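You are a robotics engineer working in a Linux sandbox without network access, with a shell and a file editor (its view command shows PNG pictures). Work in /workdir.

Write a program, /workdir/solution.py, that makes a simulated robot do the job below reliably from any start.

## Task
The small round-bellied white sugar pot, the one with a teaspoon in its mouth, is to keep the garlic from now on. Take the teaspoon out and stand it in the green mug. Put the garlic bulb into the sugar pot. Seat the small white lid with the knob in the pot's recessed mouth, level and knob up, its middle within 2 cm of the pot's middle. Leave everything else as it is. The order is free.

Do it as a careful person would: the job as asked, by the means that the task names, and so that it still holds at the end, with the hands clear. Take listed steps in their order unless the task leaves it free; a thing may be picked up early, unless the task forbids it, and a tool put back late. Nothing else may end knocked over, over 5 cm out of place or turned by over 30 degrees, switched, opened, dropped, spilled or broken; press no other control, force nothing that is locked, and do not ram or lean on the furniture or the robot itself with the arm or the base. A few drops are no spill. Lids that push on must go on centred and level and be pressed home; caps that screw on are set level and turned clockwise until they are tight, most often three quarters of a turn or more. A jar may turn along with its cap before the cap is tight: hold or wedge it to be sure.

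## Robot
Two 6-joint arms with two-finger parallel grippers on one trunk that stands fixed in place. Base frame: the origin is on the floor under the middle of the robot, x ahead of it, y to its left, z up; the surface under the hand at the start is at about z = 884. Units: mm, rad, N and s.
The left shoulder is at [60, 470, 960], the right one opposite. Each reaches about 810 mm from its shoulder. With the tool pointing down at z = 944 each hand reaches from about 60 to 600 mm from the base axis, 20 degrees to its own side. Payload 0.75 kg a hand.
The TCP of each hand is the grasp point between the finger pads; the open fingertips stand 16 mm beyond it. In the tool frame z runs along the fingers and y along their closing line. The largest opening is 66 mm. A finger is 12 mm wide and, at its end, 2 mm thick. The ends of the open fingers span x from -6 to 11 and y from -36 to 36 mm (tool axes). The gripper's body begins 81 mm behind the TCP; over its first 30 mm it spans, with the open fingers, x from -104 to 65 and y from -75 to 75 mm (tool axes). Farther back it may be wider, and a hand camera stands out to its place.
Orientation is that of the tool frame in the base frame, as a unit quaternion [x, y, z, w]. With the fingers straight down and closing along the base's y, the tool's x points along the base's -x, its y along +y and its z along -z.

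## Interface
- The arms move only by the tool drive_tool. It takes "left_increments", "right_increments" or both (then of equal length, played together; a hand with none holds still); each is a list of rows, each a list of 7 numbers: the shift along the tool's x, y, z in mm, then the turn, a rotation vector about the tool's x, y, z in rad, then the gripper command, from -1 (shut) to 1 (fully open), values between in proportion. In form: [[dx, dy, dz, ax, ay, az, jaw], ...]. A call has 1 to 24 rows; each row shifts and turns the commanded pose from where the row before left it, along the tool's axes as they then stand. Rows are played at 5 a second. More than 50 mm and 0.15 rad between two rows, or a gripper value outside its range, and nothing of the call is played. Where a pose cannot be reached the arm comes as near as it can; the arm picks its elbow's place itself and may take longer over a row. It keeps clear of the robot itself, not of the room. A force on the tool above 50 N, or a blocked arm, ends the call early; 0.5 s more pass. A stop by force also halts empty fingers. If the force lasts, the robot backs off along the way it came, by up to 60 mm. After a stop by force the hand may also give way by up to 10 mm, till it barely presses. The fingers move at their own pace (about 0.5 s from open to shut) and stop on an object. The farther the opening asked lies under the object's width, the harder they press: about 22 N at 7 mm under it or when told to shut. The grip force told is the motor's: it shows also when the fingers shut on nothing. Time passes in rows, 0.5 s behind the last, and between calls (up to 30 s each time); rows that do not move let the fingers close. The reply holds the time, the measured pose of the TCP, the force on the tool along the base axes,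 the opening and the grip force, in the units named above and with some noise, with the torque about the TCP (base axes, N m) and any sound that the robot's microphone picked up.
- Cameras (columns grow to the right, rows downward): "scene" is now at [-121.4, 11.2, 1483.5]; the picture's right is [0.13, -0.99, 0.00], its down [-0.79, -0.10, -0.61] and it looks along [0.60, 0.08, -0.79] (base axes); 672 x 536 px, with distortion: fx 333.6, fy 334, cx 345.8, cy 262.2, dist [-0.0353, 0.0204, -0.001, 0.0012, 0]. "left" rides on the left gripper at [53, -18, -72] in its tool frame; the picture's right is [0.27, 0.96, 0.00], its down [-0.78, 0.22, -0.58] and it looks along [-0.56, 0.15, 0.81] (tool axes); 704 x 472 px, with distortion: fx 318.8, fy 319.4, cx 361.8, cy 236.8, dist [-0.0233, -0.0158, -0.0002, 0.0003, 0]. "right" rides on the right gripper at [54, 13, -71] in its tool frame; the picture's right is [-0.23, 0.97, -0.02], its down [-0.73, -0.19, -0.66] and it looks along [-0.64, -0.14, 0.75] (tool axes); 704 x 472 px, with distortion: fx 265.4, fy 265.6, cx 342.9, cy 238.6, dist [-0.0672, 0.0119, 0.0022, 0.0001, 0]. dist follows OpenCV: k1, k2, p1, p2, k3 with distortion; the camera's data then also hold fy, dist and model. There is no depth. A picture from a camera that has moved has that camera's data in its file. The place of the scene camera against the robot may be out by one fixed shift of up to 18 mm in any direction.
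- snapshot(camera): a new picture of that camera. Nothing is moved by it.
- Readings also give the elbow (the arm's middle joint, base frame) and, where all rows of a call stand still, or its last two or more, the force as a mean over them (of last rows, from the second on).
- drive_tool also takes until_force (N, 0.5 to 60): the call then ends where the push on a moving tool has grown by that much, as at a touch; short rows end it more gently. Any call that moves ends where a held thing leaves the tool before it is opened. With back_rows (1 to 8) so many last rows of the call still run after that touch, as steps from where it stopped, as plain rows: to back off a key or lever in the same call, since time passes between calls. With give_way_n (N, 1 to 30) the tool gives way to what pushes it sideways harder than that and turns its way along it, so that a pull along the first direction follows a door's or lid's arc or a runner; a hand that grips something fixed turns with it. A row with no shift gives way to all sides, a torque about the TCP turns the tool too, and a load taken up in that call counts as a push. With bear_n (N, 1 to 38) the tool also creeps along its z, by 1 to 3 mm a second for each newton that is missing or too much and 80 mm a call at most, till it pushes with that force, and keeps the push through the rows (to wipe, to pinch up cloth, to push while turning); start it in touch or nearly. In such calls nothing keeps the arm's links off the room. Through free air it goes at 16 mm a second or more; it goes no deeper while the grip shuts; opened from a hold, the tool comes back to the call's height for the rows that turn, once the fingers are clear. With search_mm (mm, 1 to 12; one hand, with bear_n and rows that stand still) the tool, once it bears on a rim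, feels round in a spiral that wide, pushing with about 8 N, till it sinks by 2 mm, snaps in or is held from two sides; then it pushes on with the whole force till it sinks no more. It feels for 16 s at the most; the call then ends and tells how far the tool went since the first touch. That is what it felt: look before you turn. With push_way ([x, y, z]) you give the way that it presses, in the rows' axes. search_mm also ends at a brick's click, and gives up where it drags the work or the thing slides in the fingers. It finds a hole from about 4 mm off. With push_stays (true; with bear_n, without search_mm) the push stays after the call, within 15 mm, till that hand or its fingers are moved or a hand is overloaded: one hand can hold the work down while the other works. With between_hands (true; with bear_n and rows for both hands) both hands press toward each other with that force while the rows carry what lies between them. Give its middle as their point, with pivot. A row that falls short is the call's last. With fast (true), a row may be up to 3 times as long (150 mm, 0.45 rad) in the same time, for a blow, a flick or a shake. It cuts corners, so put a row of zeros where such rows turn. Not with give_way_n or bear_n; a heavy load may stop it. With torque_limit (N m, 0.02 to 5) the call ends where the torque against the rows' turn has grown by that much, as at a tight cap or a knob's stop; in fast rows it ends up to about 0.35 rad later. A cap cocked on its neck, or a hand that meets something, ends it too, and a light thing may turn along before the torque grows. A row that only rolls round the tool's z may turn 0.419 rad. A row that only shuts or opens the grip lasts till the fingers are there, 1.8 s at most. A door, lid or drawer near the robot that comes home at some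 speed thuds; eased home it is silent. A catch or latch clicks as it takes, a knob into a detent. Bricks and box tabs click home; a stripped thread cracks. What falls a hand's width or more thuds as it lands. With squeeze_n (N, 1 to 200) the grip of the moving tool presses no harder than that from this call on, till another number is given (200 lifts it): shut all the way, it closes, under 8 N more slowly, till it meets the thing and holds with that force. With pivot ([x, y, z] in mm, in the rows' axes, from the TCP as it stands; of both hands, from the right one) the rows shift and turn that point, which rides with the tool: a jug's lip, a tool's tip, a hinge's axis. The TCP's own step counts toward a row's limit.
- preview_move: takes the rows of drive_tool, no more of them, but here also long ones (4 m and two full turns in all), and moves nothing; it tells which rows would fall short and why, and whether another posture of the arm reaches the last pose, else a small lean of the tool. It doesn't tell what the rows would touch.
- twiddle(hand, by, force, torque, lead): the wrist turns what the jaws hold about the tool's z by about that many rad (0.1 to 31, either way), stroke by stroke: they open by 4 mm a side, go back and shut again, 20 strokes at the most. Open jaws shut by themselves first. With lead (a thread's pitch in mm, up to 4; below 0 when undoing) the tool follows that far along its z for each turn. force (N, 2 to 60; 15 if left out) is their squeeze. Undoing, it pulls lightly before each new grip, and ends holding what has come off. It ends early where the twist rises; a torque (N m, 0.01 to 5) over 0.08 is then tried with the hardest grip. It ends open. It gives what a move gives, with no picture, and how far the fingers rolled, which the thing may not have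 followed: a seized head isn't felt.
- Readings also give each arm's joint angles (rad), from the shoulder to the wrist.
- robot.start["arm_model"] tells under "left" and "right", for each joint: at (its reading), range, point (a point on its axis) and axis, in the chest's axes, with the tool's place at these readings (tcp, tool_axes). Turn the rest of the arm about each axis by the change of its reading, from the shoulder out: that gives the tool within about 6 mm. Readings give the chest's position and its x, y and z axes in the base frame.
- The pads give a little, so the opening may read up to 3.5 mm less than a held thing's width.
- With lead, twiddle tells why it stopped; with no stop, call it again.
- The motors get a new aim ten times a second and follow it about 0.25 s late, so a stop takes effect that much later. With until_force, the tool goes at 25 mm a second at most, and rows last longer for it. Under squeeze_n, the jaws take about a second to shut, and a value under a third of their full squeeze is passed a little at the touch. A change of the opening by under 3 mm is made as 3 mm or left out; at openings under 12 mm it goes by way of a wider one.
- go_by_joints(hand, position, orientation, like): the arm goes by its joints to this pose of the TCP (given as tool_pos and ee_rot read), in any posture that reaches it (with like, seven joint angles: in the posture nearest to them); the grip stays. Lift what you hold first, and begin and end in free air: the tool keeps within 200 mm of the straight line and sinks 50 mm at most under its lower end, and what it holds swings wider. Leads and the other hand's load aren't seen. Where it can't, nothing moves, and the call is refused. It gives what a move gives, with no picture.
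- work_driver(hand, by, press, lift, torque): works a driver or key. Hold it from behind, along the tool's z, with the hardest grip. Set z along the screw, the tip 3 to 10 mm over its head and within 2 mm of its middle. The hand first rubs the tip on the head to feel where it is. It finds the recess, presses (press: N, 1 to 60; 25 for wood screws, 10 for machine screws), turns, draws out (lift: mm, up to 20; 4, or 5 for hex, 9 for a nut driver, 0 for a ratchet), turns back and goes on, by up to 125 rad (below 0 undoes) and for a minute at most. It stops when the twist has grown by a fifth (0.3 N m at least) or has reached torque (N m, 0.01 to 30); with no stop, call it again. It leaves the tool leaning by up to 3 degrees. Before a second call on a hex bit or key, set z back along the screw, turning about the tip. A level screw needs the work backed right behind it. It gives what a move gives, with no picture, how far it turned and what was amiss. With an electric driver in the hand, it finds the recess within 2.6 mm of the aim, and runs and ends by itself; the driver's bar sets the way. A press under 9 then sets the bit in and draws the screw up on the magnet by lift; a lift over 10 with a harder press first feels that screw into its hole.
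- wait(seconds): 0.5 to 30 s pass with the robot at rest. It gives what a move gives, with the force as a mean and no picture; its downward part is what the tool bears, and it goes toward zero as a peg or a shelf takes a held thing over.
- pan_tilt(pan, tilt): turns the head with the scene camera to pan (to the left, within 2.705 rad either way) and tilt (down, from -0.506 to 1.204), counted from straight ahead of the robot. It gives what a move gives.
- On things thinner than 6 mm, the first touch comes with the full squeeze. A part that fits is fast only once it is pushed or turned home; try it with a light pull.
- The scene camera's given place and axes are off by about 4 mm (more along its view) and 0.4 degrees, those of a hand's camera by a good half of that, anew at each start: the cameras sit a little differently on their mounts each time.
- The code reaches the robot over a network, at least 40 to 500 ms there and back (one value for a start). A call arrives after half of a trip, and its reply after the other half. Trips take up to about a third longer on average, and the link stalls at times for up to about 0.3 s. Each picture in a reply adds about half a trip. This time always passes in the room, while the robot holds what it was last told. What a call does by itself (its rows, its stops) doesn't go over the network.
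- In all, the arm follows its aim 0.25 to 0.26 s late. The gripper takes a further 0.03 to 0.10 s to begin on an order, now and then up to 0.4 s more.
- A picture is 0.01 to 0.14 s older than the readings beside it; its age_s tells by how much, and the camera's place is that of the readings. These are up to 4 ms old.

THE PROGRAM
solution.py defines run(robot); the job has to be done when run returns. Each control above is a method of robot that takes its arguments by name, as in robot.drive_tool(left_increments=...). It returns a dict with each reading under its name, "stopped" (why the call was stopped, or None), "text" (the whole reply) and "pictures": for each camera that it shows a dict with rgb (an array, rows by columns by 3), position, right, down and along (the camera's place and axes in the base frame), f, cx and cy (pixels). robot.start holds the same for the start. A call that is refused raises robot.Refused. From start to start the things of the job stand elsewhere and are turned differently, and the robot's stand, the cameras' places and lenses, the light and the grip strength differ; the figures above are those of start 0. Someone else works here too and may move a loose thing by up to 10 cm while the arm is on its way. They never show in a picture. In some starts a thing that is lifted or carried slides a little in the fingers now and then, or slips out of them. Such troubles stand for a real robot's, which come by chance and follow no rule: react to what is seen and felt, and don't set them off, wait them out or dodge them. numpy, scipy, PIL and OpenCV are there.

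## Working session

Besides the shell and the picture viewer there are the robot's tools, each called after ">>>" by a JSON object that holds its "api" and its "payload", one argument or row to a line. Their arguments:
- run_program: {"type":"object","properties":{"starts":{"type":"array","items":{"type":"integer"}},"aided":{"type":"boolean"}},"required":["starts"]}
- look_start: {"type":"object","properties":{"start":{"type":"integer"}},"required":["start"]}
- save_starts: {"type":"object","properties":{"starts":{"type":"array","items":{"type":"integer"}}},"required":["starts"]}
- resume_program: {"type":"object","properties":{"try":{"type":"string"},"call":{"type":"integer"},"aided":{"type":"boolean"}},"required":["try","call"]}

Start 0 reads:
t: 0.0
left_tool_pos: [300.6, 187.6, 1164.9]
left_ee_rot: [0.001, 1.0, 0.004, -0.003]
left_ft_force: [-1.0, 0.7, -1.2]
left_torque: [-0.02, -0.04, 0.01]
left_finger_gap: 66.0
left_gripper_force: 0.1
left_joint angles: [0.864, 0.124, 0.0, 1.056, 0.0, 1.974, 0.862]
left_elbow: [122.1, 397.2, 1249.9]
right_tool_pos: [278.1, -83.3, 1132.6]
right_ee_rot: [-0.001, 1.0, -0.006, -0.004]
right_ft_force: [-0.9, -0.9, -0.8]
right_torque: [0.04, -0.03, -0.03]
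right_finger_gap: 66.0
right_gripper_force: 0.0
right_joint angles: [1.056, 0.4, 0.0, 0.763, 0.002, 1.995, 1.056]
right_elbow: [143.9, -321.1, 1212.9]
chest position: [0.0, 0.1, 960.0]
chest axes: [[1.0, 0.0, 0.0], [0.0, 1.0, 0.0], [0.0, 0.0, 1.0]]
head pan, tilt: [0.129, 0.918]
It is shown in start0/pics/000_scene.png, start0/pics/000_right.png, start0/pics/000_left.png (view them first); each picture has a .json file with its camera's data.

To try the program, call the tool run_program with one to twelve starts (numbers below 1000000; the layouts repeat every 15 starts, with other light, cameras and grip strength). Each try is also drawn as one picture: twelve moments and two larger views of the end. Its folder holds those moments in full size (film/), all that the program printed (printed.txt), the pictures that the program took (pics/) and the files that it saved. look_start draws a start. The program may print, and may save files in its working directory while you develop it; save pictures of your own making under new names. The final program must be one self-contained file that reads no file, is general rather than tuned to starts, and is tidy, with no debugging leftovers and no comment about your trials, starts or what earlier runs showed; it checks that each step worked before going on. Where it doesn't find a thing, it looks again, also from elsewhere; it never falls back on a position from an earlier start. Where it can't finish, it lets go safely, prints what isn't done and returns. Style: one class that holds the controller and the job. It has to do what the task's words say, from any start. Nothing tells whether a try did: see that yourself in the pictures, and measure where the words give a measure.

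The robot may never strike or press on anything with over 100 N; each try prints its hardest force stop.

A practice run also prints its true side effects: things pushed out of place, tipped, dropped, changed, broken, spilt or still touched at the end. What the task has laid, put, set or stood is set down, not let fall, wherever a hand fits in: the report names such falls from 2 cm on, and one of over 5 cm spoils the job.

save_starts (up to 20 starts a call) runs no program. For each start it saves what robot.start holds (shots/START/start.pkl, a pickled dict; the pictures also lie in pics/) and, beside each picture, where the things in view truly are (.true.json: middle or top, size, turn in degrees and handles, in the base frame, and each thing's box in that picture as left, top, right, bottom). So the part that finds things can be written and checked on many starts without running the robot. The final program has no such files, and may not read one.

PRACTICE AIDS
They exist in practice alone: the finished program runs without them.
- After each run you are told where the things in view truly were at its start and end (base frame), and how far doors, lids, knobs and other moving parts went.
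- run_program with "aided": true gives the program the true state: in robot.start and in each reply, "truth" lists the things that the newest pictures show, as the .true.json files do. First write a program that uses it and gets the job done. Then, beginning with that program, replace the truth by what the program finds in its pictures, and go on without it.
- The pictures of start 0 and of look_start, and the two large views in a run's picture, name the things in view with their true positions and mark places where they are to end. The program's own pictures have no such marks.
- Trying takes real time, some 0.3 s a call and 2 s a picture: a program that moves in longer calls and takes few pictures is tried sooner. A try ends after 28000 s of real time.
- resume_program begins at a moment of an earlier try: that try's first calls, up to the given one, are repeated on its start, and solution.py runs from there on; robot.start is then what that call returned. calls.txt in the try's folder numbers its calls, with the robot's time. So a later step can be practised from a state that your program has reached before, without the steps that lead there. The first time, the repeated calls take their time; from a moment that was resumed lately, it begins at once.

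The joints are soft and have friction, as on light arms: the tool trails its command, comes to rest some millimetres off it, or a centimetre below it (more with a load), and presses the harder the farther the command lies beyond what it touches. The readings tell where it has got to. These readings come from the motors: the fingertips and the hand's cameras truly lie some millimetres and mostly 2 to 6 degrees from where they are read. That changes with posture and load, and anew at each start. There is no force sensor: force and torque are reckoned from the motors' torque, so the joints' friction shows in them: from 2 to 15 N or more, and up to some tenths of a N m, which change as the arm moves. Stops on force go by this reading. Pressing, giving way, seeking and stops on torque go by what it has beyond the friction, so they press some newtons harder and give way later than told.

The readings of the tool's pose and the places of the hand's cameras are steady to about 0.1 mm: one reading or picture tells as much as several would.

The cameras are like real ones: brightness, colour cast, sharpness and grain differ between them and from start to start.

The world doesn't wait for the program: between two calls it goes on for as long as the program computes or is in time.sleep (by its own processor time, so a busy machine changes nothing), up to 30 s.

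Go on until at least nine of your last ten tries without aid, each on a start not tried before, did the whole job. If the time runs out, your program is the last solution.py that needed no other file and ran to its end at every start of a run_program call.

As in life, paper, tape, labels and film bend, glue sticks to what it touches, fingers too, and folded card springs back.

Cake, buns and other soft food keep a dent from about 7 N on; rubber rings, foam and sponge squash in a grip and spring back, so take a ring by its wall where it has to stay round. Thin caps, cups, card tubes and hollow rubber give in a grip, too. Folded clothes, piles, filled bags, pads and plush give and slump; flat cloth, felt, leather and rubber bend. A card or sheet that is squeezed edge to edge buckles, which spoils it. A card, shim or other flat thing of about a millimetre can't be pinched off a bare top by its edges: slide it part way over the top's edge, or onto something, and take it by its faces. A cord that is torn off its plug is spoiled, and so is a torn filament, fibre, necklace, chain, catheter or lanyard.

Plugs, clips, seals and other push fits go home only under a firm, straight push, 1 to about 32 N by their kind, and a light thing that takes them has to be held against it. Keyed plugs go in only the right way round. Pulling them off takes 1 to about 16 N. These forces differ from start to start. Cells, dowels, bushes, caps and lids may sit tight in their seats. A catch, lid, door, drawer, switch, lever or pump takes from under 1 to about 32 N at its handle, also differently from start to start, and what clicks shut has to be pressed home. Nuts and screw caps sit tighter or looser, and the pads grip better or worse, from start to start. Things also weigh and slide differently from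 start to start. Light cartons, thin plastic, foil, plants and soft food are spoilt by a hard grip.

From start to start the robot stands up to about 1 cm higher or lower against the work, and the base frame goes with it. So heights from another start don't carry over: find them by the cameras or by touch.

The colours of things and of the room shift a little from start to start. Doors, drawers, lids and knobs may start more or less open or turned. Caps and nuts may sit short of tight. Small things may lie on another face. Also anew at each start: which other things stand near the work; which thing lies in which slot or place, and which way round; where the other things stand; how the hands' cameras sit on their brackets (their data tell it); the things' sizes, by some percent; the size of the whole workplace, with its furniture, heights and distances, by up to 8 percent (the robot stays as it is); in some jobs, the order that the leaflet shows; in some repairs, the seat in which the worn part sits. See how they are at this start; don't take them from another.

```bash
cd /workdir && ls -laR . | head -50 && cat start0/pics/*.json; nproc; free -g; python3 -c "import cv2, numpy, scipy; print(cv2.__version__, numpy.__version__, scipy.__version__)"; pip list 2>/dev/null | head -100
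```

```text
.:
total 16
drwxr-xr-x  4 agent agent 4096 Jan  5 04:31 .
drwxr-xr-x 22 root  root  4096 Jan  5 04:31 ..
drwxr-xr-x  2 agent agent 4096 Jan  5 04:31 pics
drwxr-xr-x  3 agent agent 4096 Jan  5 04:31 start0

./pics:
total 8
drwxr-xr-x 2 agent agent 4096 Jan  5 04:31 .
drwxr-xr-x 4 agent agent 4096 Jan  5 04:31 ..

./start0:
total 12
drwxr-xr-x 3 agent agent 4096 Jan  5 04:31 .
drwxr-xr-x 4 agent agent 4096 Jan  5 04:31 ..
drwxr-xr-x 2 agent agent 4096 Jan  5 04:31 pics

./start0/pics:
total 1348
drwxr-xr-x 2 agent agent   4096 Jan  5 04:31 .
drwxr-xr-x 3 agent agent   4096 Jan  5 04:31 ..
-rw-r--r-- 1 agent agent    275 Jan  1  1970 000_left.json
-rw-r--r-- 1 agent agent 382929 Jan  1  1970 000_left.png
-rw-r--r-- 1 agent agent    274 Jan  1  1970 000_right.json
-rw-r--r-- 1 agent agent 476564 Jan  1  1970 000_right.png
-rw-r--r-- 1 agent agent    274 Jan  1  1970 000_scene.json
-rw-r--r-- 1 agent agent 492122 Jan  1  1970 000_scene.png
{"position": [249.0, 168.9, 1238.2], "right": [-0.2643, 0.9644, 0.0065], "down": [0.7871, 0.2118, 0.5795], "along": [0.5574, 0.1582, -0.815], "f": 318.8, "cx": 361.8, "cy": 236.8, "fy": 319.4, "dist": [-0.0233, -0.0158, -0.0002, 0.0003, 0], "model": "radial", "age_s": 0.079}{"position": [224.6, -69.5, 1202.8], "right": [0.2306, 0.9731, 0.0079], "down": [0.7357, -0.1797, 0.653], "along": [0.6368, -0.1448, -0.7573], "f": 265.4, "cx": 342.9, "cy": 238.6, "fy": 265.6, "dist": [-0.0672, 0.0119, 0.0022, 0.0001, 0], "model": "radial", "age_s": 0.072}{"position": [-121.4, 11.2, 1483.5], "right": [0.1296, -0.9916, 0.0], "down": [-0.7875, -0.1029, -0.6077], "along": [0.6026, 0.0787, -0.7942], "f": 333.6, "cx": 345.8, "cy": 262.2, "fy": 334.0, "dist": [-0.0353, 0.0204, -0.001, 0.0012, 0], "model": "radial", "age_s": 0.076}2
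               total        used        free      shared  buff/cache   available
Mem:               3           0           3           0           0           3
Swap:              0           0           0
4.12.0 2.3.5 1.16.1
```

View /workdir/start0/pics/000_scene.png

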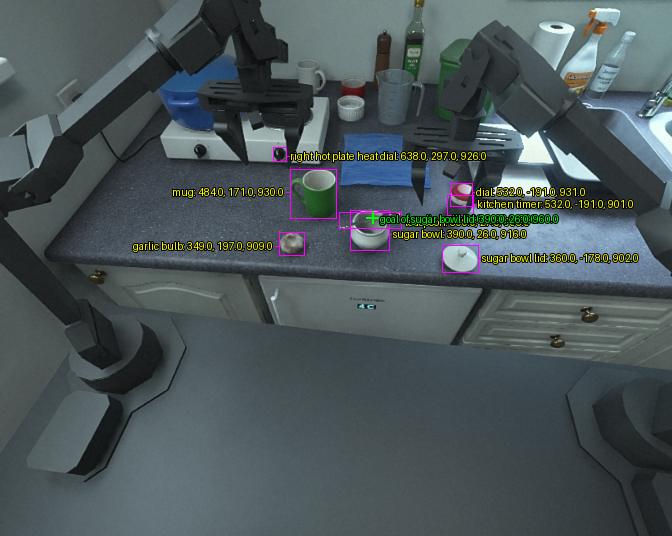

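View /workdir/start0/pics/000_right.png

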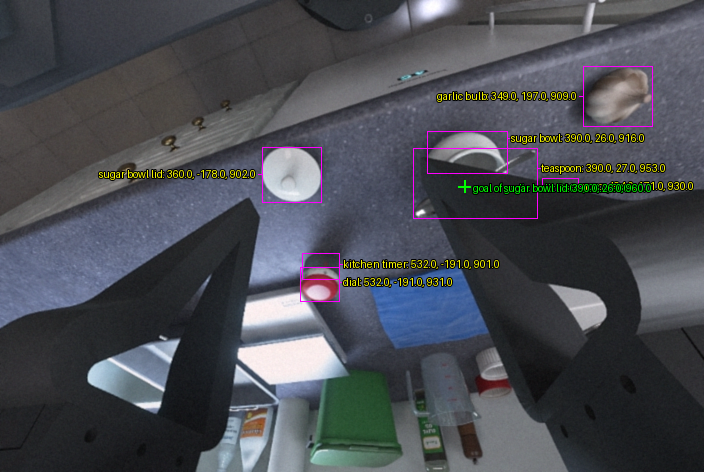

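View /workdir/start0/pics/000_left.png

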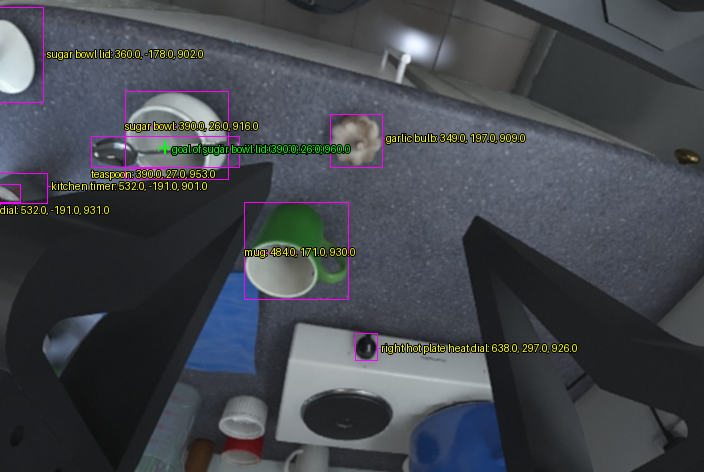

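>>> {"api": "save_starts", "payload": {
  "starts": [0,1,2,3,4,5,6,7,8,9,10,11,12,13,14,15,16,17,18,19]
}}

```text
shots/0: start.pkl, pics/000_scene.true.json, pics/000_right.true.json, pics/000_left.true.json
shots/1: start.pkl, pics/000_scene.true.json, pics/000_right.true.json, pics/000_left.true.json
shots/2: start.pkl, pics/000_scene.true.json, pics/000_right.true.json, pics/000_left.true.json
shots/3: start.pkl, pics/000_scene.true.json, pics/000_right.true.json, pics/000_left.true.json
shots/4: start.pkl, pics/000_scene.true.json, pics/000_right.true.json, pics/000_left.true.json
shots/5: start.pkl, pics/000_scene.true.json, pics/000_right.true.json, pics/000_left.true.json
shots/6: start.pkl, pics/000_scene.true.json, pics/000_right.true.json, pics/000_left.true.json
shots/7: start.pkl, pics/000_scene.true.json, pics/000_right.true.json, pics/000_left.true.json
shots/8: start.pkl, pics/000_scene.true.json, pics/000_right.true.json, pics/000_left.true.json
shots/9: start.pkl, pics/000_scene.true.json, pics/000_right.true.json, pics/000_left.true.json
shots/10: start.pkl, pics/000_scene.true.json, pics/000_right.true.json, pics/000_left.true.json
shots/11: start.pkl, pics/000_scene.true.json, pics/000_right.true.json, pics/000_left.true.json
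shots/12: start.pkl, pics/000_scene.true.json, pics/000_right.true.json, pics/000_left.true.json
shots/13: start.pkl, pics/000_scene.true.json, pics/000_right.true.json, pics/000_left.true.json
shots/14: start.pkl, pics/000_scene.true.json, pics/000_right.true.json, pics/000_left.true.json
shots/15: start.pkl, pics/000_scene.true.json, pics/000_right.true.json, pics/000_left.true.json
shots/16: start.pkl, pics/000_scene.true.json, pics/000_right.true.json, pics/000_left.true.json
shots/17: start.pkl, pics/000_scene.true.json, pics/000_right.true.json, pics/000_left.true.json
shots/18: start.pkl, pics/000_scene.true.json, pics/000_right.true.json, pics/000_left.true.json
shots/19: start.pkl, pics/000_scene.true.json, pics/000_right.true.json, pics/000_left.true.json
```

```bash
cd /workdir && ls -R shots | head -40
```

```text
shots:
0
1
10
11
12
13
14
15
16
17
18
19
2
3
4
5
6
7
8
9

shots/0:
pics
start.pkl

shots/0/pics:
000_left.json
000_left.png
000_left.true.json
000_right.json
000_right.png
000_right.true.json
000_scene.json
000_scene.png
000_scene.true.json

shots/1:
pics
start.pkl
```

```bash
cd /workdir && mkdir -p dev && cat > dev/mont.py <<'E'
import cv2,sys,numpy as np
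def mont(ims,cols,out,labels=None):
    h=max(i.shape[0] for i in ims);w=max(i.shape[1] for i in ims)
    rows=(len(ims)+cols-1)//cols
    M=np.zeros((rows*h,cols*w,3),np.uint8)
    for k,i in enumerate(ims):
        r,c=divmod(k,cols);M[r*h:r*h+i.shape[0],c*w:c*w+i.shape[1]]=i
        if labels: cv2.putText(M,str(labels[k]),(c*w+4,r*h+16),0,0.55,(0,255,255),1)
    cv2.imwrite(out,M)
E
python3 -c "
import sys;sys.path.insert(0,'dev')
from mont import *
for j in range(3):
    r=range(j*6,j*6+6)
    mont([cv2.imread(f'shots/{i}/pics/000_scene.png') for i in r],3,f'dev/m{j}.png',list(r))
"
```

```text
(no output)
```

View /workdir/dev/m0.png

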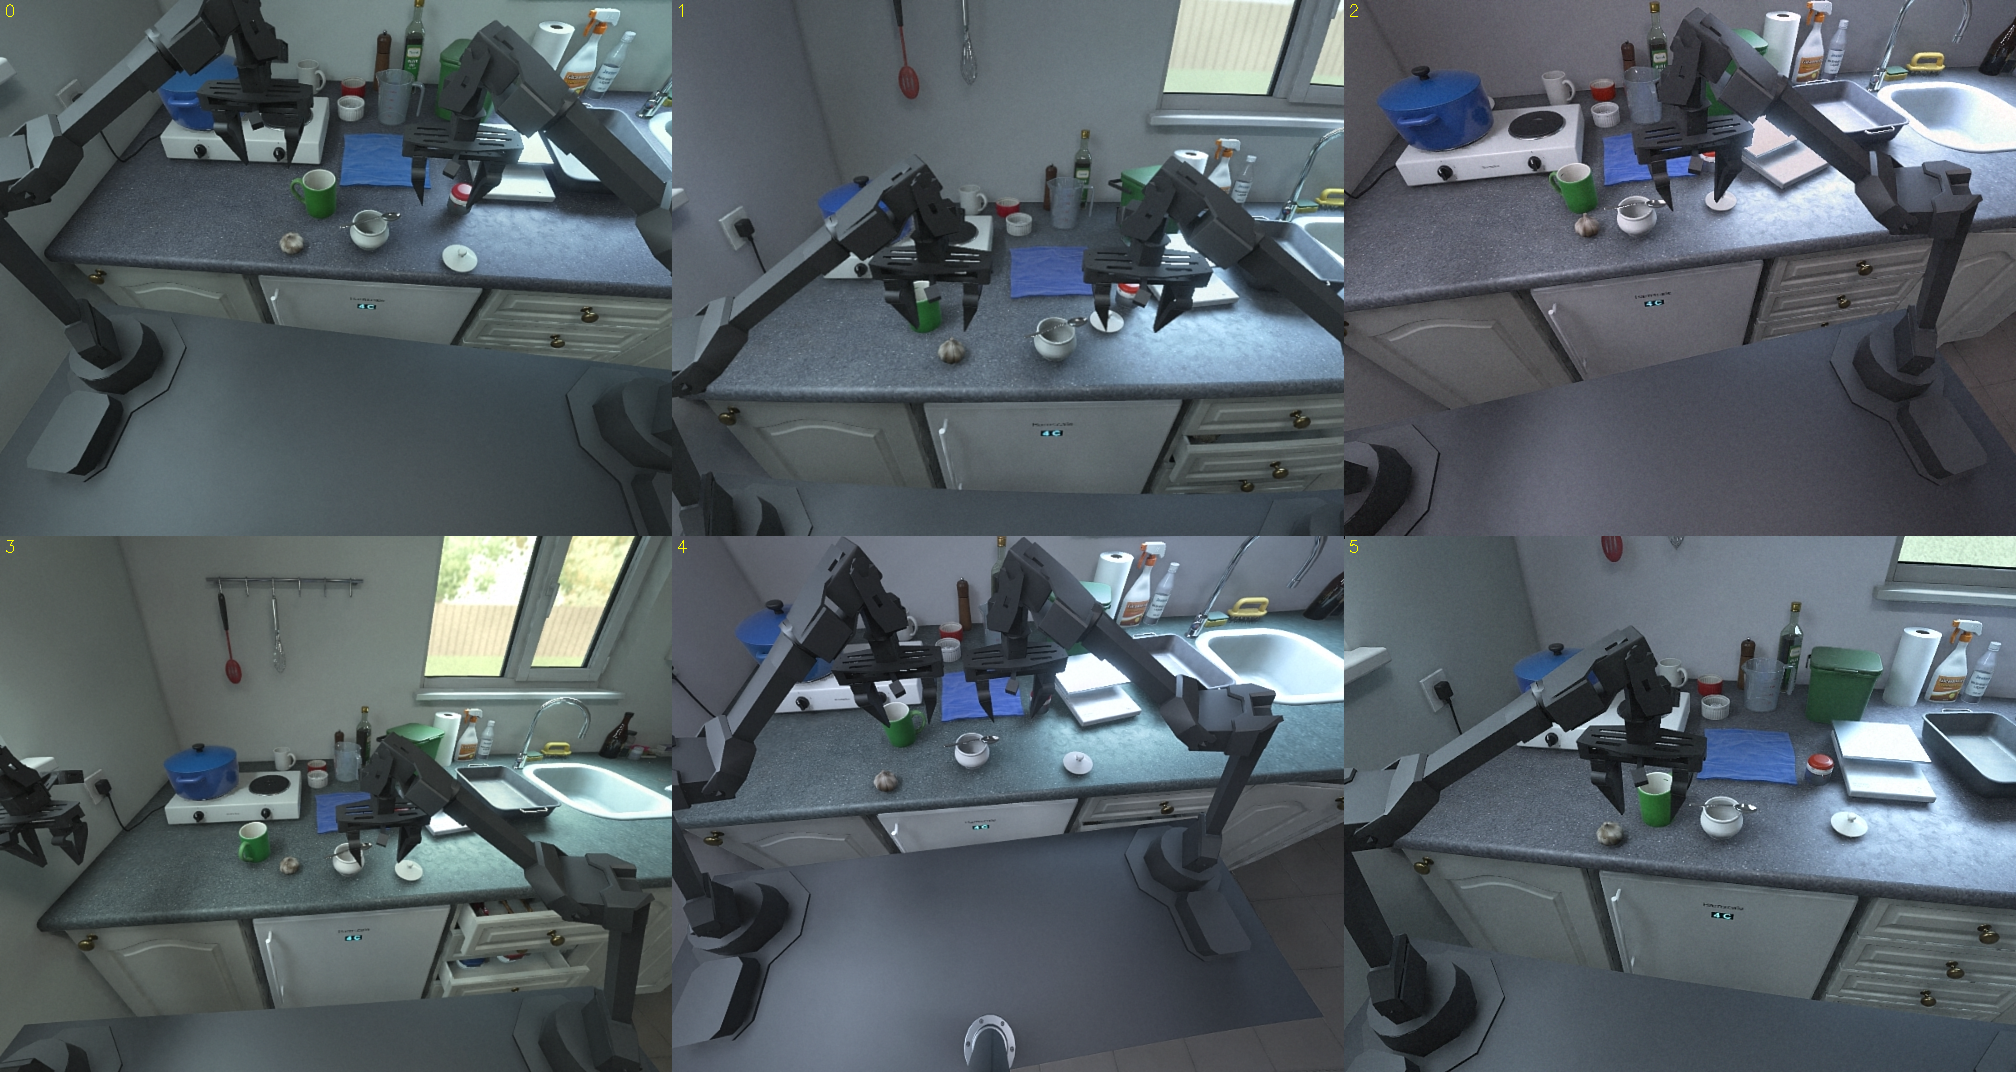

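```bash
cd /workdir && cat > dev/tab.py <<'E'
import json,pickle,sys,numpy as np,glob
def truth(i):
    T={}
    for c in ['scene','left','right']:
        for t in json.load(open(f'shots/{i}/pics/000_{c}.true.json'))['things']: T[t['name']]=t
    return T
if __name__=='__main__':
  ids=sorted(int(p.split('/')[1]) for p in glob.glob('shots/*'))
  for n in ['teaspoon','sugar bowl','garlic bulb','sugar bowl lid','mug']:
    print(n)
    for i in ids:
        t=truth(i).get(n)
        if t: print(' ',i,[int(x) for x in t['centre']],[int(x) for x in t['size']],t['yaw'],t['tilt'],t['foot_top_z'],t.get('handles',''))
  for i in ids:
    d=pickle.load(open(f'shots/{i}/start.pkl','rb'))
    P=d['pictures']
    print(i,d['left_tool_pos'],d['right_tool_pos'],d['head pan, tilt'],P['scene']['position'],[(P[c]['f'],P[c]['rgb'].shape[:2]) for c in P],d['chest position'], [k for k in truth(i) if k not in ['teaspoon','sugar bowl','garlic bulb','sugar bowl lid','mug','dial','kitchen timer']])
E
python3 dev/tab.py
```

```text
teaspoon
  0 [390, 27, 953] [136, 28, 14] -73.0 1 [945.0, 961.0] [[385.0, 45.0, 952.0]]
  1 [432, -47, 999] [143, 29, 15] -71.0 1 [990.0, 1007.0] [[425.0, -29.0, 998.0]]
  2 [483, -42, 997] [143, 29, 14] -102.0 1 [988.0, 1005.0] [[487.0, -23.0, 996.0]]
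  3 [485, -78, 988] [140, 29, 14] -76.0 1 [979.0, 996.0] [[481.0, -59.0, 987.0]]
  4 [386, -27, 978] [140, 29, 14] -92.0 1 [970.0, 987.0] [[386.0, -8.0, 978.0]]
  5 [477, 46, 978] [140, 29, 14] -95.0 1 [970.0, 987.0] [[478.0, 66.0, 978.0]]
  6 [436, -30, 955] [136, 28, 14] -85.0 1 [947.0, 964.0] [[434.0, -11.0, 955.0]]
  7 [461, 50, 954] [136, 28, 14] -83.0 1 [946.0, 962.0] [[458.0, 68.0, 954.0]]
  8 [424, -20, 965] [136, 28, 14] -79.0 1 [956.0, 973.0] [[421.0, -1.0, 964.0]]
  9 [472, -16, 973] [140, 29, 14] -84.0 1 [965.0, 982.0] [[470.0, 4.0, 973.0]]
  10 [421, 31, 971] [140, 29, 14] -86.0 1 [963.0, 980.0] [[419.0, 50.0, 971.0]]
  11 [375, -7, 962] [137, 28, 14] -91.0 2 [954.0, 971.0] [[376.0, 12.0, 962.0]]
  12 [507, 11, 1005] [142, 29, 14] -69.0 1 [996.0, 1013.0] [[500.0, 29.0, 1004.0]]
  13 [473, -32, 956] [136, 28, 14] -80.0 1 [947.0, 964.0] [[469.0, -14.0, 955.0]]
  14 [415, -63, 989] [140, 29, 14] -100.0 1 [981.0, 998.0] [[418.0, -43.0, 989.0]]
  15 [390, 27, 953] [136, 28, 14] -73.0 1 [945.0, 961.0] [[385.0, 45.0, 952.0]]
  16 [432, -48, 999] [143, 29, 15] -71.0 1 [990.0, 1007.0] [[425.0, -29.0, 998.0]]
  17 [483, -42, 997] [143, 29, 14] -102.0 1 [988.0, 1005.0] [[487.0, -23.0, 996.0]]
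  18 [485, -78, 988] [140, 29, 14] -76.0 1 [979.0, 996.0] [[481.0, -59.0, 987.0]]
  19 [386, -27, 978] [140, 29, 14] -92.0 1 [970.0, 987.0] [[386.0, -8.0, 978.0]]
sugar bowl
  0 [390, 26, 916] [87, 87, 63] -73.0 0 [884.0, 947.0] 
  1 [432, -47, 960] [92, 92, 67] -71.0 0 [926.0, 993.0] 
  2 [483, -42, 958] [91, 91, 66] -102.0 0 [924.0, 991.0] 
  3 [485, -78, 950] [89, 89, 65] -76.0 0 [917.0, 982.0] 
  4 [386, -27, 940] [89, 89, 65] -92.0 0 [908.0, 973.0] 
  5 [477, 46, 940] [89, 89, 65] -95.0 0 [908.0, 973.0] 
  6 [436, -30, 918] [87, 87, 63] -85.0 0 [886.0, 950.0] 
  7 [461, 49, 917] [87, 87, 63] -83.0 0 [885.0, 949.0] 
  8 [424, -20, 927] [87, 87, 63] -79.0 0 [896.0, 959.0] 
  9 [472, -16, 935] [89, 89, 65] -84.0 0 [903.0, 968.0] 
  10 [421, 31, 933] [89, 89, 65] -86.0 0 [901.0, 966.0] 
  11 [375, -7, 925] [88, 88, 64] -91.0 0 [893.0, 957.0] 
  12 [507, 11, 966] [91, 91, 66] -69.0 0 [933.0, 999.0] 
  13 [473, -32, 918] [87, 87, 63] -80.0 0 [887.0, 950.0] 
  14 [415, -63, 951] [89, 89, 65] -100.0 0 [918.0, 983.0] 
  15 [390, 26, 916] [87, 87, 63] -73.0 0 [884.0, 947.0] 
  16 [432, -47, 960] [92, 92, 67] -72.0 0 [926.0, 993.0] 
  17 [483, -42, 958] [91, 91, 66] -102.0 0 [924.0, 991.0] 
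  18 [485, -78, 950] [89, 89, 65] -76.0 0 [917.0, 982.0] 
  19 [386, -27, 940] [89, 89, 65] -92.0 0 [908.0, 973.0] 
garlic bulb
  0 [349, 197, 909] [54, 55, 50] -63.0 0 [884.0, 934.0] 
  1 [410, 176, 953] [57, 57, 53] 111.0 0 [926.0, 979.0] 
  2 [500, 75, 951] [57, 57, 52] 117.0 0 [924.0, 977.0] 
  3 [493, 90, 943] [56, 56, 51] -43.0 0 [917.0, 968.0] 
  4 [333, 193, 933] [56, 56, 51] 104.0 0 [908.0, 959.0] 
  5 [419, 273, 933] [56, 56, 51] -64.0 0 [908.0, 959.0] 
  6 [347, 216, 911] [54, 55, 50] 177.0 0 [886.0, 936.0] 
  7 [394, 229, 910] [54, 54, 50] -63.0 0 [885.0, 935.0] 
  8 [433, 195, 921] [54, 55, 50] -171.0 0 [896.0, 946.0] 
  9 [444, 147, 928] [56, 56, 51] -178.0 0 [903.0, 954.0] 
  10 [324, 147, 926] [56, 56, 51] 0.0 0 [901.0, 952.0] 
  11 [430, 121, 918] [55, 55, 50] -174.0 0 [893.0, 943.0] 
  12 [434, 239, 959] [57, 57, 52] 136.0 0 [933.0, 985.0] 
  13 [443, 118, 912] [54, 54, 50] -59.0 0 [887.0, 937.0] 
  14 [352, 86, 944] [56, 56, 51] 110.0 0 [918.0, 970.0] 
  15 [349, 197, 909] [54, 55, 50] -63.0 0 [884.0, 934.0] 
  16 [410, 176, 953] [57, 57, 53] 111.0 0 [926.0, 979.0] 
  17 [500, 75, 951] [57, 57, 52] 117.0 0 [924.0, 977.0] 
  18 [493, 90, 943] [56, 56, 51] -43.0 0 [917.0, 968.0] 
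  19 [333, 193, 933] [56, 56, 51] 104.0 0 [908.0, 959.0] 
sugar bowl lid
  0 [360, -178, 902] [76, 76, 35] 7.0 0 [884.0, 919.0] [[360.0, -178.0, 915.0]]
  1 [527, -179, 945] [80, 80, 37] -130.0 0 [926.0, 963.0] [[527.0, -179.0, 959.0]]
  2 [529, -262, 943] [80, 80, 37] -57.0 0 [924.0, 961.0] [[529.0, -262.0, 957.0]]
  3 [464, -249, 935] [78, 78, 36] 54.0 0 [917.0, 953.0] [[464.0, -249.0, 949.0]]
  4 [338, -301, 926] [78, 78, 36] -76.0 0 [908.0, 944.0] [[338.0, -301.0, 939.0]]
  5 [530, -229, 926] [78, 78, 36] -63.0 0 [908.0, 944.0] [[530.0, -229.0, 939.0]]
  6 [429, -313, 904] [76, 76, 35] 149.0 0 [886.0, 921.0] [[429.0, -313.0, 917.0]]
  7 [425, -77, 903] [76, 76, 35] -176.0 0 [885.0, 920.0] [[425.0, -77.0, 916.0]]
  8 [377, -165, 913] [76, 76, 35] 151.0 0 [896.0, 931.0] [[377.0, -165.0, 927.0]]
  9 [491, -192, 921] [78, 78, 36] 123.0 0 [903.0, 939.0] [[491.0, -192.0, 934.0]]
  10 [508, -123, 919] [78, 78, 36] 179.0 0 [901.0, 937.0] [[508.0, -123.0, 932.0]]
  11 [361, -164, 910] [77, 77, 35] 125.0 0 [893.0, 928.0] [[361.0, -164.0, 924.0]]
  12 [579, -242, 951] [80, 80, 37] -23.0 0 [933.0, 969.0] [[579.0, -242.0, 965.0]]
  13 [430, -296, 904] [76, 76, 35] 42.0 0 [887.0, 922.0] [[430.0, -296.0, 918.0]]
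  14 [465, -264, 936] [78, 78, 36] 49.0 0 [918.0, 954.0] [[465.0, -264.0, 950.0]]
  15 [360, -178, 902] [76, 76, 35] 7.0 0 [884.0, 919.0] [[360.0, -178.0, 915.0]]
  16 [527, -179, 945] [80, 80, 37] -130.0 0 [926.0, 963.0] [[527.0, -179.0, 959.0]]
  17 [529, -262, 943] [80, 80, 37] -57.0 0 [924.0, 961.0] [[529.0, -262.0, 957.0]]
  18 [464, -249, 935] [78, 78, 36] 54.0 0 [917.0, 953.0] [[464.0, -249.0, 949.0]]
  19 [338, -301, 926] [78, 78, 36] -76.0 0 [908.0, 944.0] [[338.0, -301.0, 939.0]]
mug
  0 [484, 171, 930] [113, 76, 93] 84.0 0 [884.0, 977.0] [[490.0, 223.0, 938.0]]
  1 [532, 271, 975] [119, 80, 97] 32.0 0 [926.0, 1024.0] [[578.0, 300.0, 983.0]]Traceback (most recent call last):
  File "/workdir/dev/tab.py", line 13, in <module>
    if t: print(' ',i,[int(x) for x in t['centre']],[int(x) for x in t['size']],t['yaw'],t['tilt'],t['foot_top_z'],t.get('handles',''))
                                       ~^^^^^^^^^^
KeyError: 'centre'
```

```bash
cd /workdir && cat shots/2/pics/*.true.json | tr '{' '\n' | grep mug; sed -i "s/T\[t\['name'\]\]=t/T[t['name']]=t if ('centre' in t or t['name'] not in T) else T[t['name']]/" dev/tab.py && python3 dev/tab.py | tail -42
```

```text
"name": "mug", "top": [605.0, 84.0, 932.0], "size": [52.0, 52.0], "yaw": 59.0}, 
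"name": "mug", "top": [605.0, 84.0, 932.0], "size": [52.0, 52.0], "yaw": 59.0}, 
"name": "mug", "top": [605.0, 84.0, 932.0], "size": [52.0, 52.0], "yaw": 59.0}, 
  2 [500, 75, 951] [57, 57, 52] 117.0 0 [924.0, 977.0] 
  3 [493, 90, 943] [56, 56, 51] -43.0 0 [917.0, 968.0] 
  4 [333, 193, 933] [56, 56, 51] 104.0 0 [908.0, 959.0] 
  5 [419, 273, 933] [56, 56, 51] -64.0 0 [908.0, 959.0] 
  6 [347, 216, 911] [54, 55, 50] 177.0 0 [886.0, 936.0] 
  7 [394, 229, 910] [54, 54, 50] -63.0 0 [885.0, 935.0] 
  8 [433, 195, 921] [54, 55, 50] -171.0 0 [896.0, 946.0] 
  9 [444, 147, 928] [56, 56, 51] -178.0 0 [903.0, 954.0] 
  10 [324, 147, 926] [56, 56, 51] 0.0 0 [901.0, 952.0] 
  11 [430, 121, 918] [55, 55, 50] -174.0 0 [893.0, 943.0] 
  12 [434, 239, 959] [57, 57, 52] 136.0 0 [933.0, 985.0] 
  13 [443, 118, 912] [54, 54, 50] -59.0 0 [887.0, 937.0] 
  14 [352, 86, 944] [56, 56, 51] 110.0 0 [918.0, 970.0] 
  15 [349, 197, 909] [54, 55, 50] -63.0 0 [884.0, 934.0] 
  16 [410, 176, 953] [57, 57, 53] 111.0 0 [926.0, 979.0] 
  17 [500, 75, 951] [57, 57, 52] 117.0 0 [924.0, 977.0] 
  18 [493, 90, 943] [56, 56, 51] -43.0 0 [917.0, 968.0] 
  19 [333, 193, 933] [56, 56, 51] 104.0 0 [908.0, 959.0] 
sugar bowl lid
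  0 [360, -178, 902] [76, 76, 35] 7.0 0 [884.0, 919.0] [[360.0, -178.0, 915.0]]
  1 [527, -179, 945] [80, 80, 37] -130.0 0 [926.0, 963.0] [[527.0, -179.0, 959.0]]
  2 [529, -262, 943] [80, 80, 37] -57.0 0 [924.0, 961.0] [[529.0, -262.0, 957.0]]
  3 [464, -249, 935] [78, 78, 36] 54.0 0 [917.0, 953.0] [[464.0, -249.0, 949.0]]
  4 [338, -301, 926] [78, 78, 36] -76.0 0 [908.0, 944.0] [[338.0, -301.0, 939.0]]
  5 [530, -229, 926] [78, 78, 36] -63.0 0 [908.0, 944.0] [[530.0, -229.0, 939.0]]
  6 [429, -313, 904] [76, 76, 35] 149.0 0 [886.0, 921.0] [[429.0, -313.0, 917.0]]
  7 [425, -77, 903] [76, 76, 35] -176.0 0 [885.0, 920.0] [[425.0, -77.0, 916.0]]
  8 [377, -165, 913] [76, 76, 35] 151.0 0 [896.0, 931.0] [[377.0, -165.0, 927.0]]
  9 [491, -192, 921] [78, 78, 36] 123.0 0 [903.0, 939.0] [[491.0, -192.0, 934.0]]
  10 [508, -123, 919] [78, 78, 36] 179.0 0 [901.0, 937.0] [[508.0, -123.0, 932.0]]
  11 [361, -164, 910] [77, 77, 35] 125.0 0 [893.0, 928.0] [[361.0, -164.0, 924.0]]
  12 [579, -242, 951] [80, 80, 37] -23.0 0 [933.0, 969.0] [[579.0, -242.0, 965.0]]
  13 [430, -296, 904] [76, 76, 35] 42.0 0 [887.0, 922.0] [[430.0, -296.0, 918.0]]
  14 [465, -264, 936] [78, 78, 36] 49.0 0 [918.0, 954.0] [[465.0, -264.0, 950.0]]
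  15 [360, -178, 902] [76, 76, 35] 7.0 0 [884.0, 919.0] [[360.0, -178.0, 915.0]]
  16 [527, -179, 945] [80, 80, 37] -130.0 0 [926.0, 963.0] [[527.0, -179.0, 959.0]]
  17 [529, -262, 943] [80, 80, 37] -57.0 0 [924.0, 961.0] [[529.0, -262.0, 957.0]]
  18 [464, -249, 935] [78, 78, 36] 54.0 0 [917.0, 953.0] [[464.0, -249.0, 949.0]]
  19 [338, -301, 926] [78, 78, 36] -76.0 0 [908.0, 944.0] [[338.0, -301.0, 939.0]]
mug
  0 [484, 171, 930] [113, 76, 93] 84.0 0 [884.0, 977.0] [[490.0, 223.0, 938.0]]
  1 [532, 271, 975] [119, 80, 97] 32.0 0 [926.0, 1024.0] [[578.0, 300.0, 983.0]]Traceback (most recent call last):
  File "/workdir/dev/tab.py", line 13, in <module>
    if t: print(' ',i,[int(x) for x in t['centre']],[int(x) for x in t['size']],t['yaw'],t['tilt'],t['foot_top_z'],t.get('handles',''))
                                       ~^^^^^^^^^^
KeyError: 'centre'
```

```bash
cd /workdir && python3 -c "
import sys;sys.path.insert(0,'dev')
from mont import *
r=[1,4,5,7,9,10]
mont([cv2.imread(f'shots/{i}/pics/000_{c}.png') for i in r for c in ['left','right']][:9],3,f'dev/m0.png',[f'{i}{c}' for i in r for c in 'lr'])
"
```

```text
(no output)
```

View /workdir/dev/m0.png

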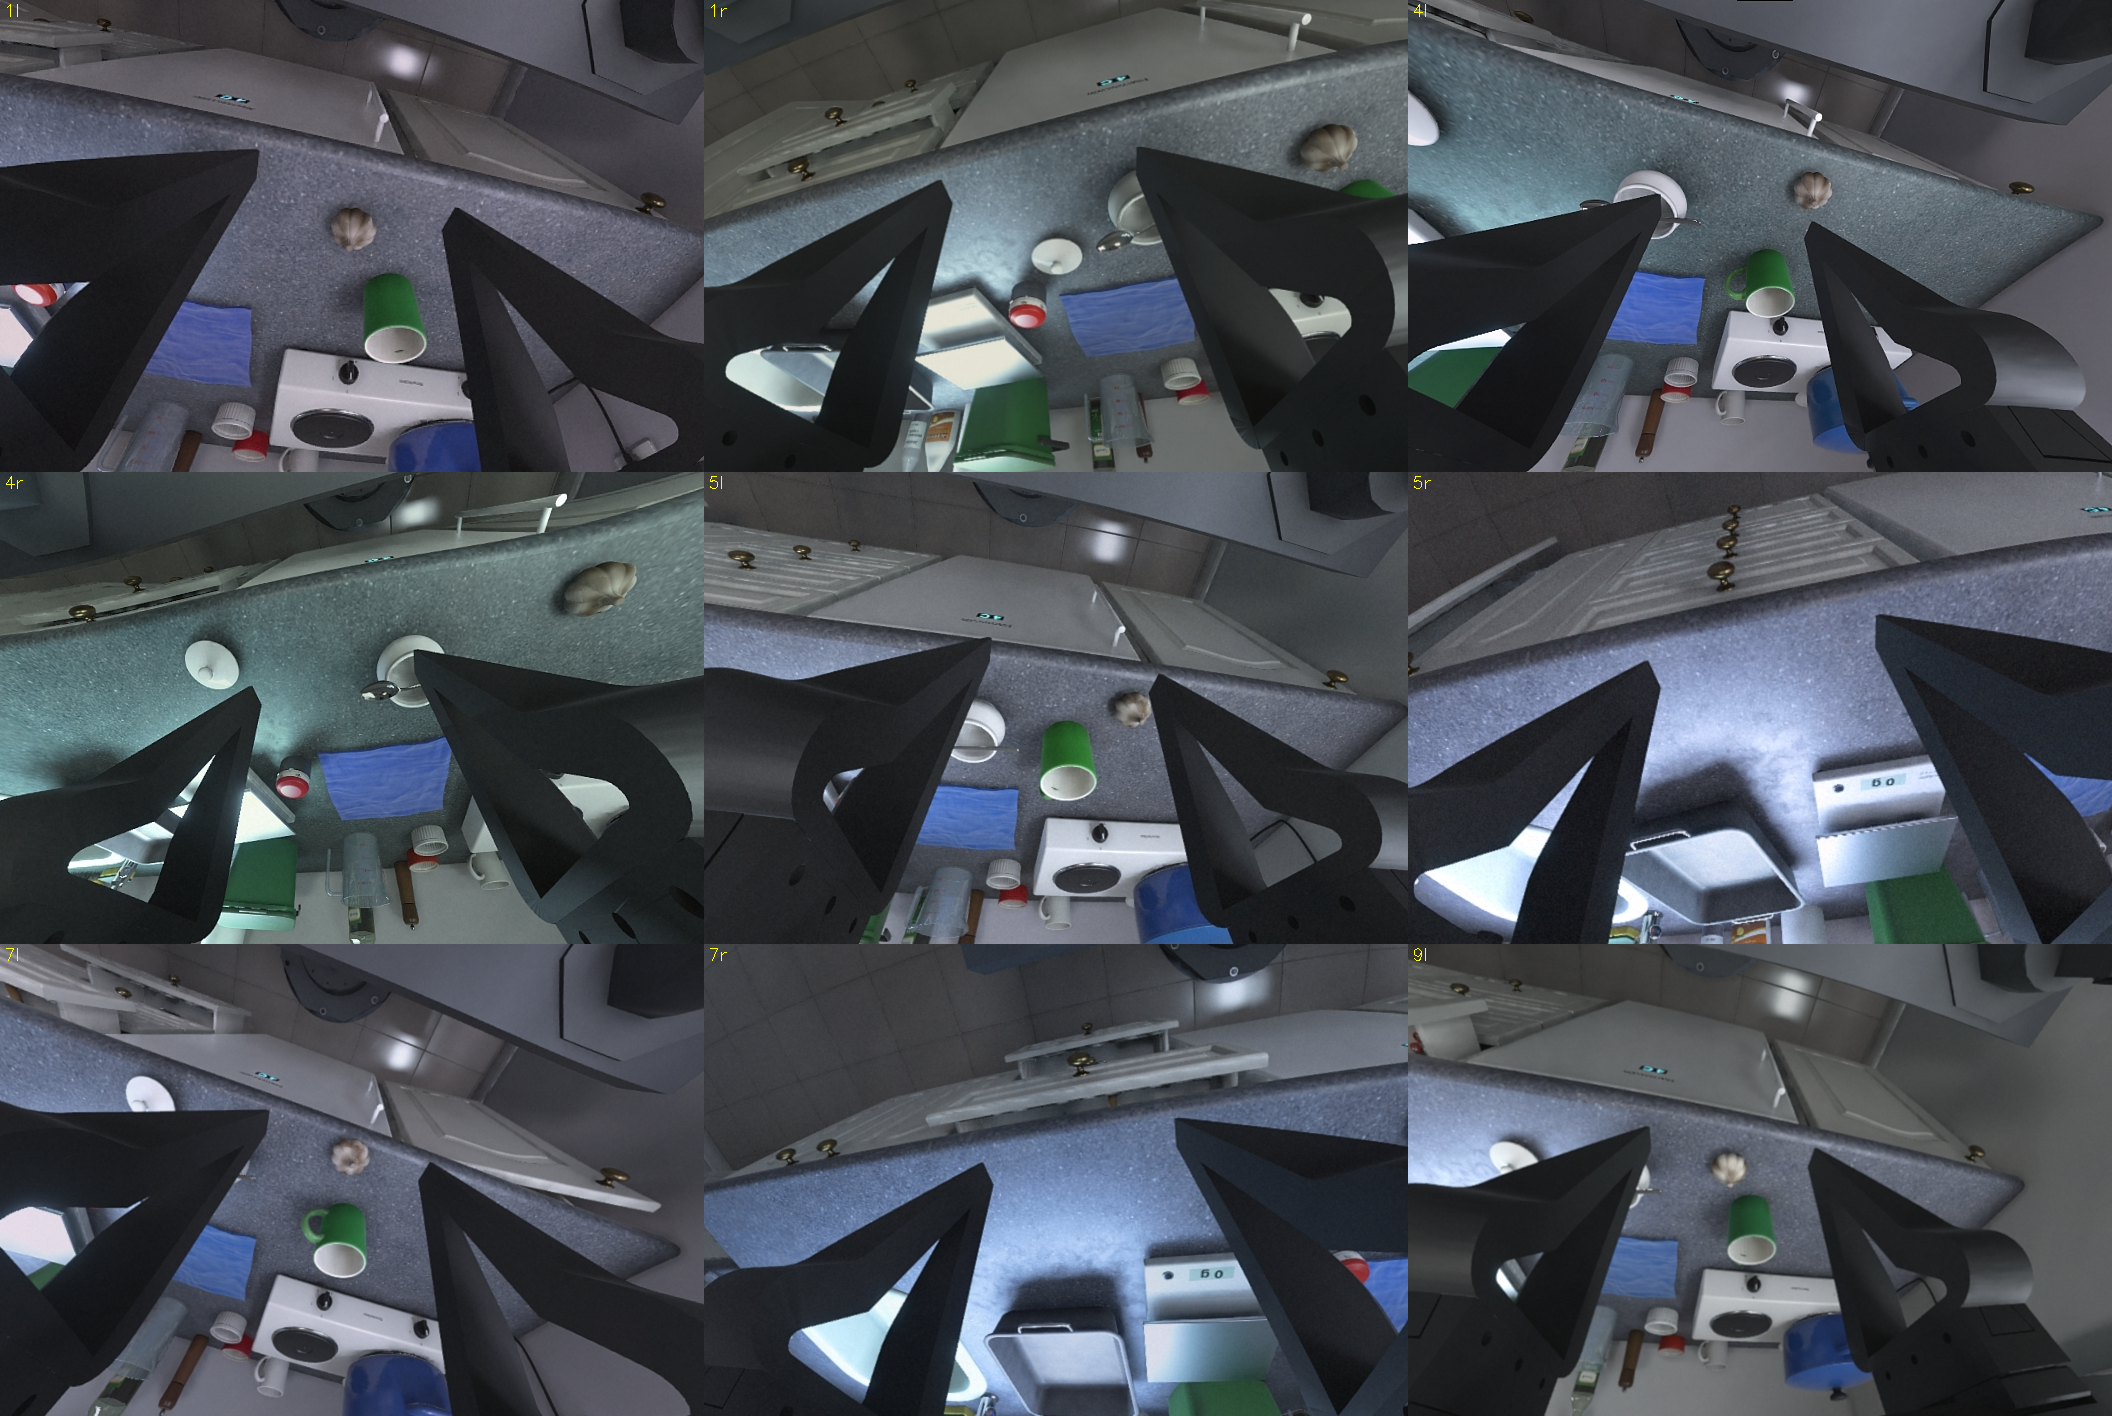

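```bash
cd /workdir && cat > dev/tab.py <<'E'
import json,pickle,sys,numpy as np,glob
def truth(i):
    T={}
    for c in ['scene','left','right']:
        for t in json.load(open(f'/workdir/shots/{i}/pics/000_{c}.true.json'))['things']:
            if 'centre' in t or t['name'] not in T: T[t['name']]=t
    return T
if __name__=='__main__':
  ids=sorted(int(p.split('/')[1]) for p in glob.glob('shots/*'))
  for i in ids[:15]:
    t=dict(truth(i).get('mug')); t.pop('box',0); t.pop('name'); print(i,list(t.values()))
  for i in ids:
    d=pickle.load(open(f'shots/{i}/start.pkl','rb'))
    P=d['pictures']
    print(i,np.int_(d['left_tool_pos']),np.int_(d['right_tool_pos']),d['left_ee_rot'],d['head pan, tilt'],np.int_(P['scene']['position']),[(int(P[c]['f'])) for c in P],[P[c]['model'][0] for c in P])
E
python3 dev/tab.py
python3 -c "
import sys;sys.path.insert(0,'dev')
from mont import *
import json
ims=[]
for n in ['sugar bowl','sugar bowl lid','garlic bulb']:
  L=[]
  for i in range(20):
    for c in ['scene','left','right']:
      for t in json.load(open(f'shots/{i}/pics/000_{c}.true.json'))['things']:
        if t['name']==n and 'box' in t:
          b=t['box']
          if b[0]>30 and b[1]>30 and b[2]<640 and b[3]<440: L.append((b[2]-b[0]+b[3]-b[1],i,c,b))
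  L.sort(reverse=True)
  for s,i,c,b in L[:4]+[l for l in L if l[2]=='scene'][:2]:
    im=cv2.imread(f'shots/{i}/pics/000_{c}.png');r=int(s*0.42)
    p=cv2.getRectSubPix(im,(2*r,2*r),((b[0]+b[2])/2,(b[1]+b[3])/2))
    ims.append(cv2.resize(p,(280,280),interpolation=cv2.INTER_CUBIC))
mont(ims,6,'dev/m0.png')
"
```

```text
0 [[484.0, 171.0, 930.0], [113.0, 76.0, 93.0], 84.0, 0, [884.0, 977.0], [[490.0, 223.0, 938.0]]]
1 [[532.0, 271.0, 975.0], [119.0, 80.0, 97.0], 32.0, 0, [926.0, 1024.0], [[578.0, 300.0, 983.0]]]
2 [[605.0, 84.0, 932.0], [52.0, 52.0], 59.0]
3 [[545.0, 200.0, 965.0], [116.0, 78.0, 95.0], 159.0, 0, [917.0, 1012.0], [[495.0, 220.0, 973.0]]]
4 [[499.0, 144.0, 955.0], [116.0, 78.0, 95.0], -82.0, 0, [908.0, 1003.0], [[506.0, 91.0, 963.0]]]
5 [[519.0, 182.0, 955.0], [116.0, 78.0, 95.0], -22.0, 0, [908.0, 1003.0], [[569.0, 161.0, 963.0]]]
6 [[458.0, 167.0, 932.0], [113.0, 76.0, 93.0], 95.0, 0, [886.0, 979.0], [[454.0, 220.0, 940.0]]]
7 [[514.0, 248.0, 932.0], [113.0, 76.0, 92.0], -107.0, 0, [885.0, 978.0], [[499.0, 199.0, 939.0]]]
8 [[560.0, 126.0, 942.0], [113.0, 76.0, 93.0], 13.0, 0, [896.0, 988.0], [[611.0, 137.0, 950.0]]]
9 [[559.0, 195.0, 950.0], [116.0, 78.0, 95.0], -11.0, 0, [903.0, 998.0], [[612.0, 185.0, 958.0]]]
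10 [[514.0, 250.0, 948.0], [116.0, 78.0, 95.0], 156.0, 0, [901.0, 996.0], [[465.0, 272.0, 956.0]]]
11 [[443.0, 291.0, 939.0], [114.0, 77.0, 93.0], 120.0, 0, [893.0, 986.0], [[417.0, 337.0, 947.0]]]
12 [[570.0, 183.0, 981.0], [118.0, 80.0, 97.0], 31.0, 0, [933.0, 1029.0], [[617.0, 212.0, 989.0]]]
13 [[564.0, 190.0, 933.0], [113.0, 76.0, 92.0], -69.0, 0, [887.0, 979.0], [[582.0, 141.0, 941.0]]]
14 [[574.0, 119.0, 966.0], [116.0, 78.0, 95.0], 58.0, 0, [918.0, 1013.0], [[602.0, 165.0, 974.0]]]
0 [ 300  187 1164] [ 278  -83 1132] [0.001, 1.0, 0.004, -0.003] [0.129, 0.918] [-121   11 1483] [333, 265, 318] ['r', 'r', 'r']
1 [ 256  134 1178] [ 257 -135 1179] [0.0, 1.0, 0.004, -0.004] [0.026, 0.6] [-102    2 1514] [345, 285, 288] ['r', 'r', 'r']
2 [ 300  469 1174] [ 264 -118 1176] [-0.001, 1.0, 0.001, -0.003] [-0.227, 0.86] [-119  -20 1488] [337, 238, 241] ['r', 'r', 'r']
3 [ 300  470 1164] [ 268 -111 1168] [-0.001, 1.0, 0.0, -0.004] [-0.066, 0.543] [-100   -7 1520] [280, 227, 227] ['r', 'r', 'r']
4 [ 279   82 1158] [ 270 -105 1158] [-0.001, 1.0, 0.007, -0.004] [-0.131, 0.988] [-126  -10 1477] [276, 245, 222] ['r', 'r', 'r']
5 [ 257  134 1159] [ 299 -469 1157] [-0.001, 1.0, 0.004, -0.003] [0.147, 0.7] [-108   14 1503] [383, 328, 264] ['r', 'r', 'r']
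6 [ 271  105 1135] [ 271 -103 1135] [0.0, 1.0, 0.005, -0.003] [-0.211, 0.7] [-109  -20 1503] [300, 301, 222] ['r', 'r', 'r']
7 [ 292  200 1135] [ 300 -469 1157] [0.0, 1.0, 0.003, -0.004] [0.187, 0.963] [-125   15 1479] [304, 295, 238] ['r', 'r', 'r']
8 [ 256  135 1145] [ 312 -166 1145] [0.001, 1.0, 0.005, -0.004] [-0.225, 0.787] [-114  -21 1495] [325, 227, 218] ['r', 'r', 'r']
9 [ 256  136 1178] [ 278  -81 1153] [0.0, 1.0, 0.005, -0.003] [0.131, 0.583] [-103   13 1515] [292, 225, 269] ['r', 'r', 'r']
10 [ 257  134 1177] [ 278  -84 1150] [0.0, 1.0, 0.005, -0.002] [0.255, 0.661] [-108   25 1507] [257, 257, 212] ['r', 'r', 'r']
11 [ 263  122 1142] [ 264 -119 1142] [0.0, 1.0, 0.005, -0.003] [0.133, 0.684] [-107   13 1505] [282, 281, 206] ['r', 'r', 'r']
12 [ 300  470 1158] [ 300 -470 1157] [0.001, 1.0, 0.0, -0.003] [0.168, 0.595] [-104   17 1514] [301, 222, 206] ['r', 'r', 'r']
13 [ 263  122 1135] [ 267 -114 1135] [0.0, 1.0, 0.006, -0.004] [0.079, 0.75] [-110    7 1498] [285, 272, 206] ['r', 'r', 'r']
14 [ 274   95 1170] [ 297 -192 1169] [0.0, 1.0, 0.005, -0.003] [-0.291, 0.763] [-114  -27 1497] [302, 259, 277] ['r', 'r', 'r']
15 [ 267  112 1132] [ 278  -81 1132] [0.001, 1.0, 0.005, -0.004] [-0.131, 0.808] [-114  -12 1493] [265, 262, 208] ['r', 'r', 'r']
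16 [ 269  105 1178] [ 259 -130 1179] [0.001, 1.0, 0.005, -0.005] [-0.042, 0.709] [-107   -4 1502] [308, 210, 260] ['r', 'r', 'r']
17 [ 300  469 1174] [ 267 -111 1176] [-0.002, 1.0, 0.001, -0.003] [0.054, 0.894] [-119    4 1485] [320, 229, 267] ['r', 'r', 'r']
18 [ 270  107 1167] [ 299 -189 1168] [0.0, 1.0, 0.006, -0.004] [-0.087, 0.784] [-112   -8 1495] [336, 240, 205] ['r', 'r', 'r']
19 [ 280   79 1157] [ 259 -130 1158] [-0.001, 1.0, 0.006, -0.003] [-0.066, 0.904] [-120   -5 1484] [290, 264, 231] ['r', 'r', 'r']
```

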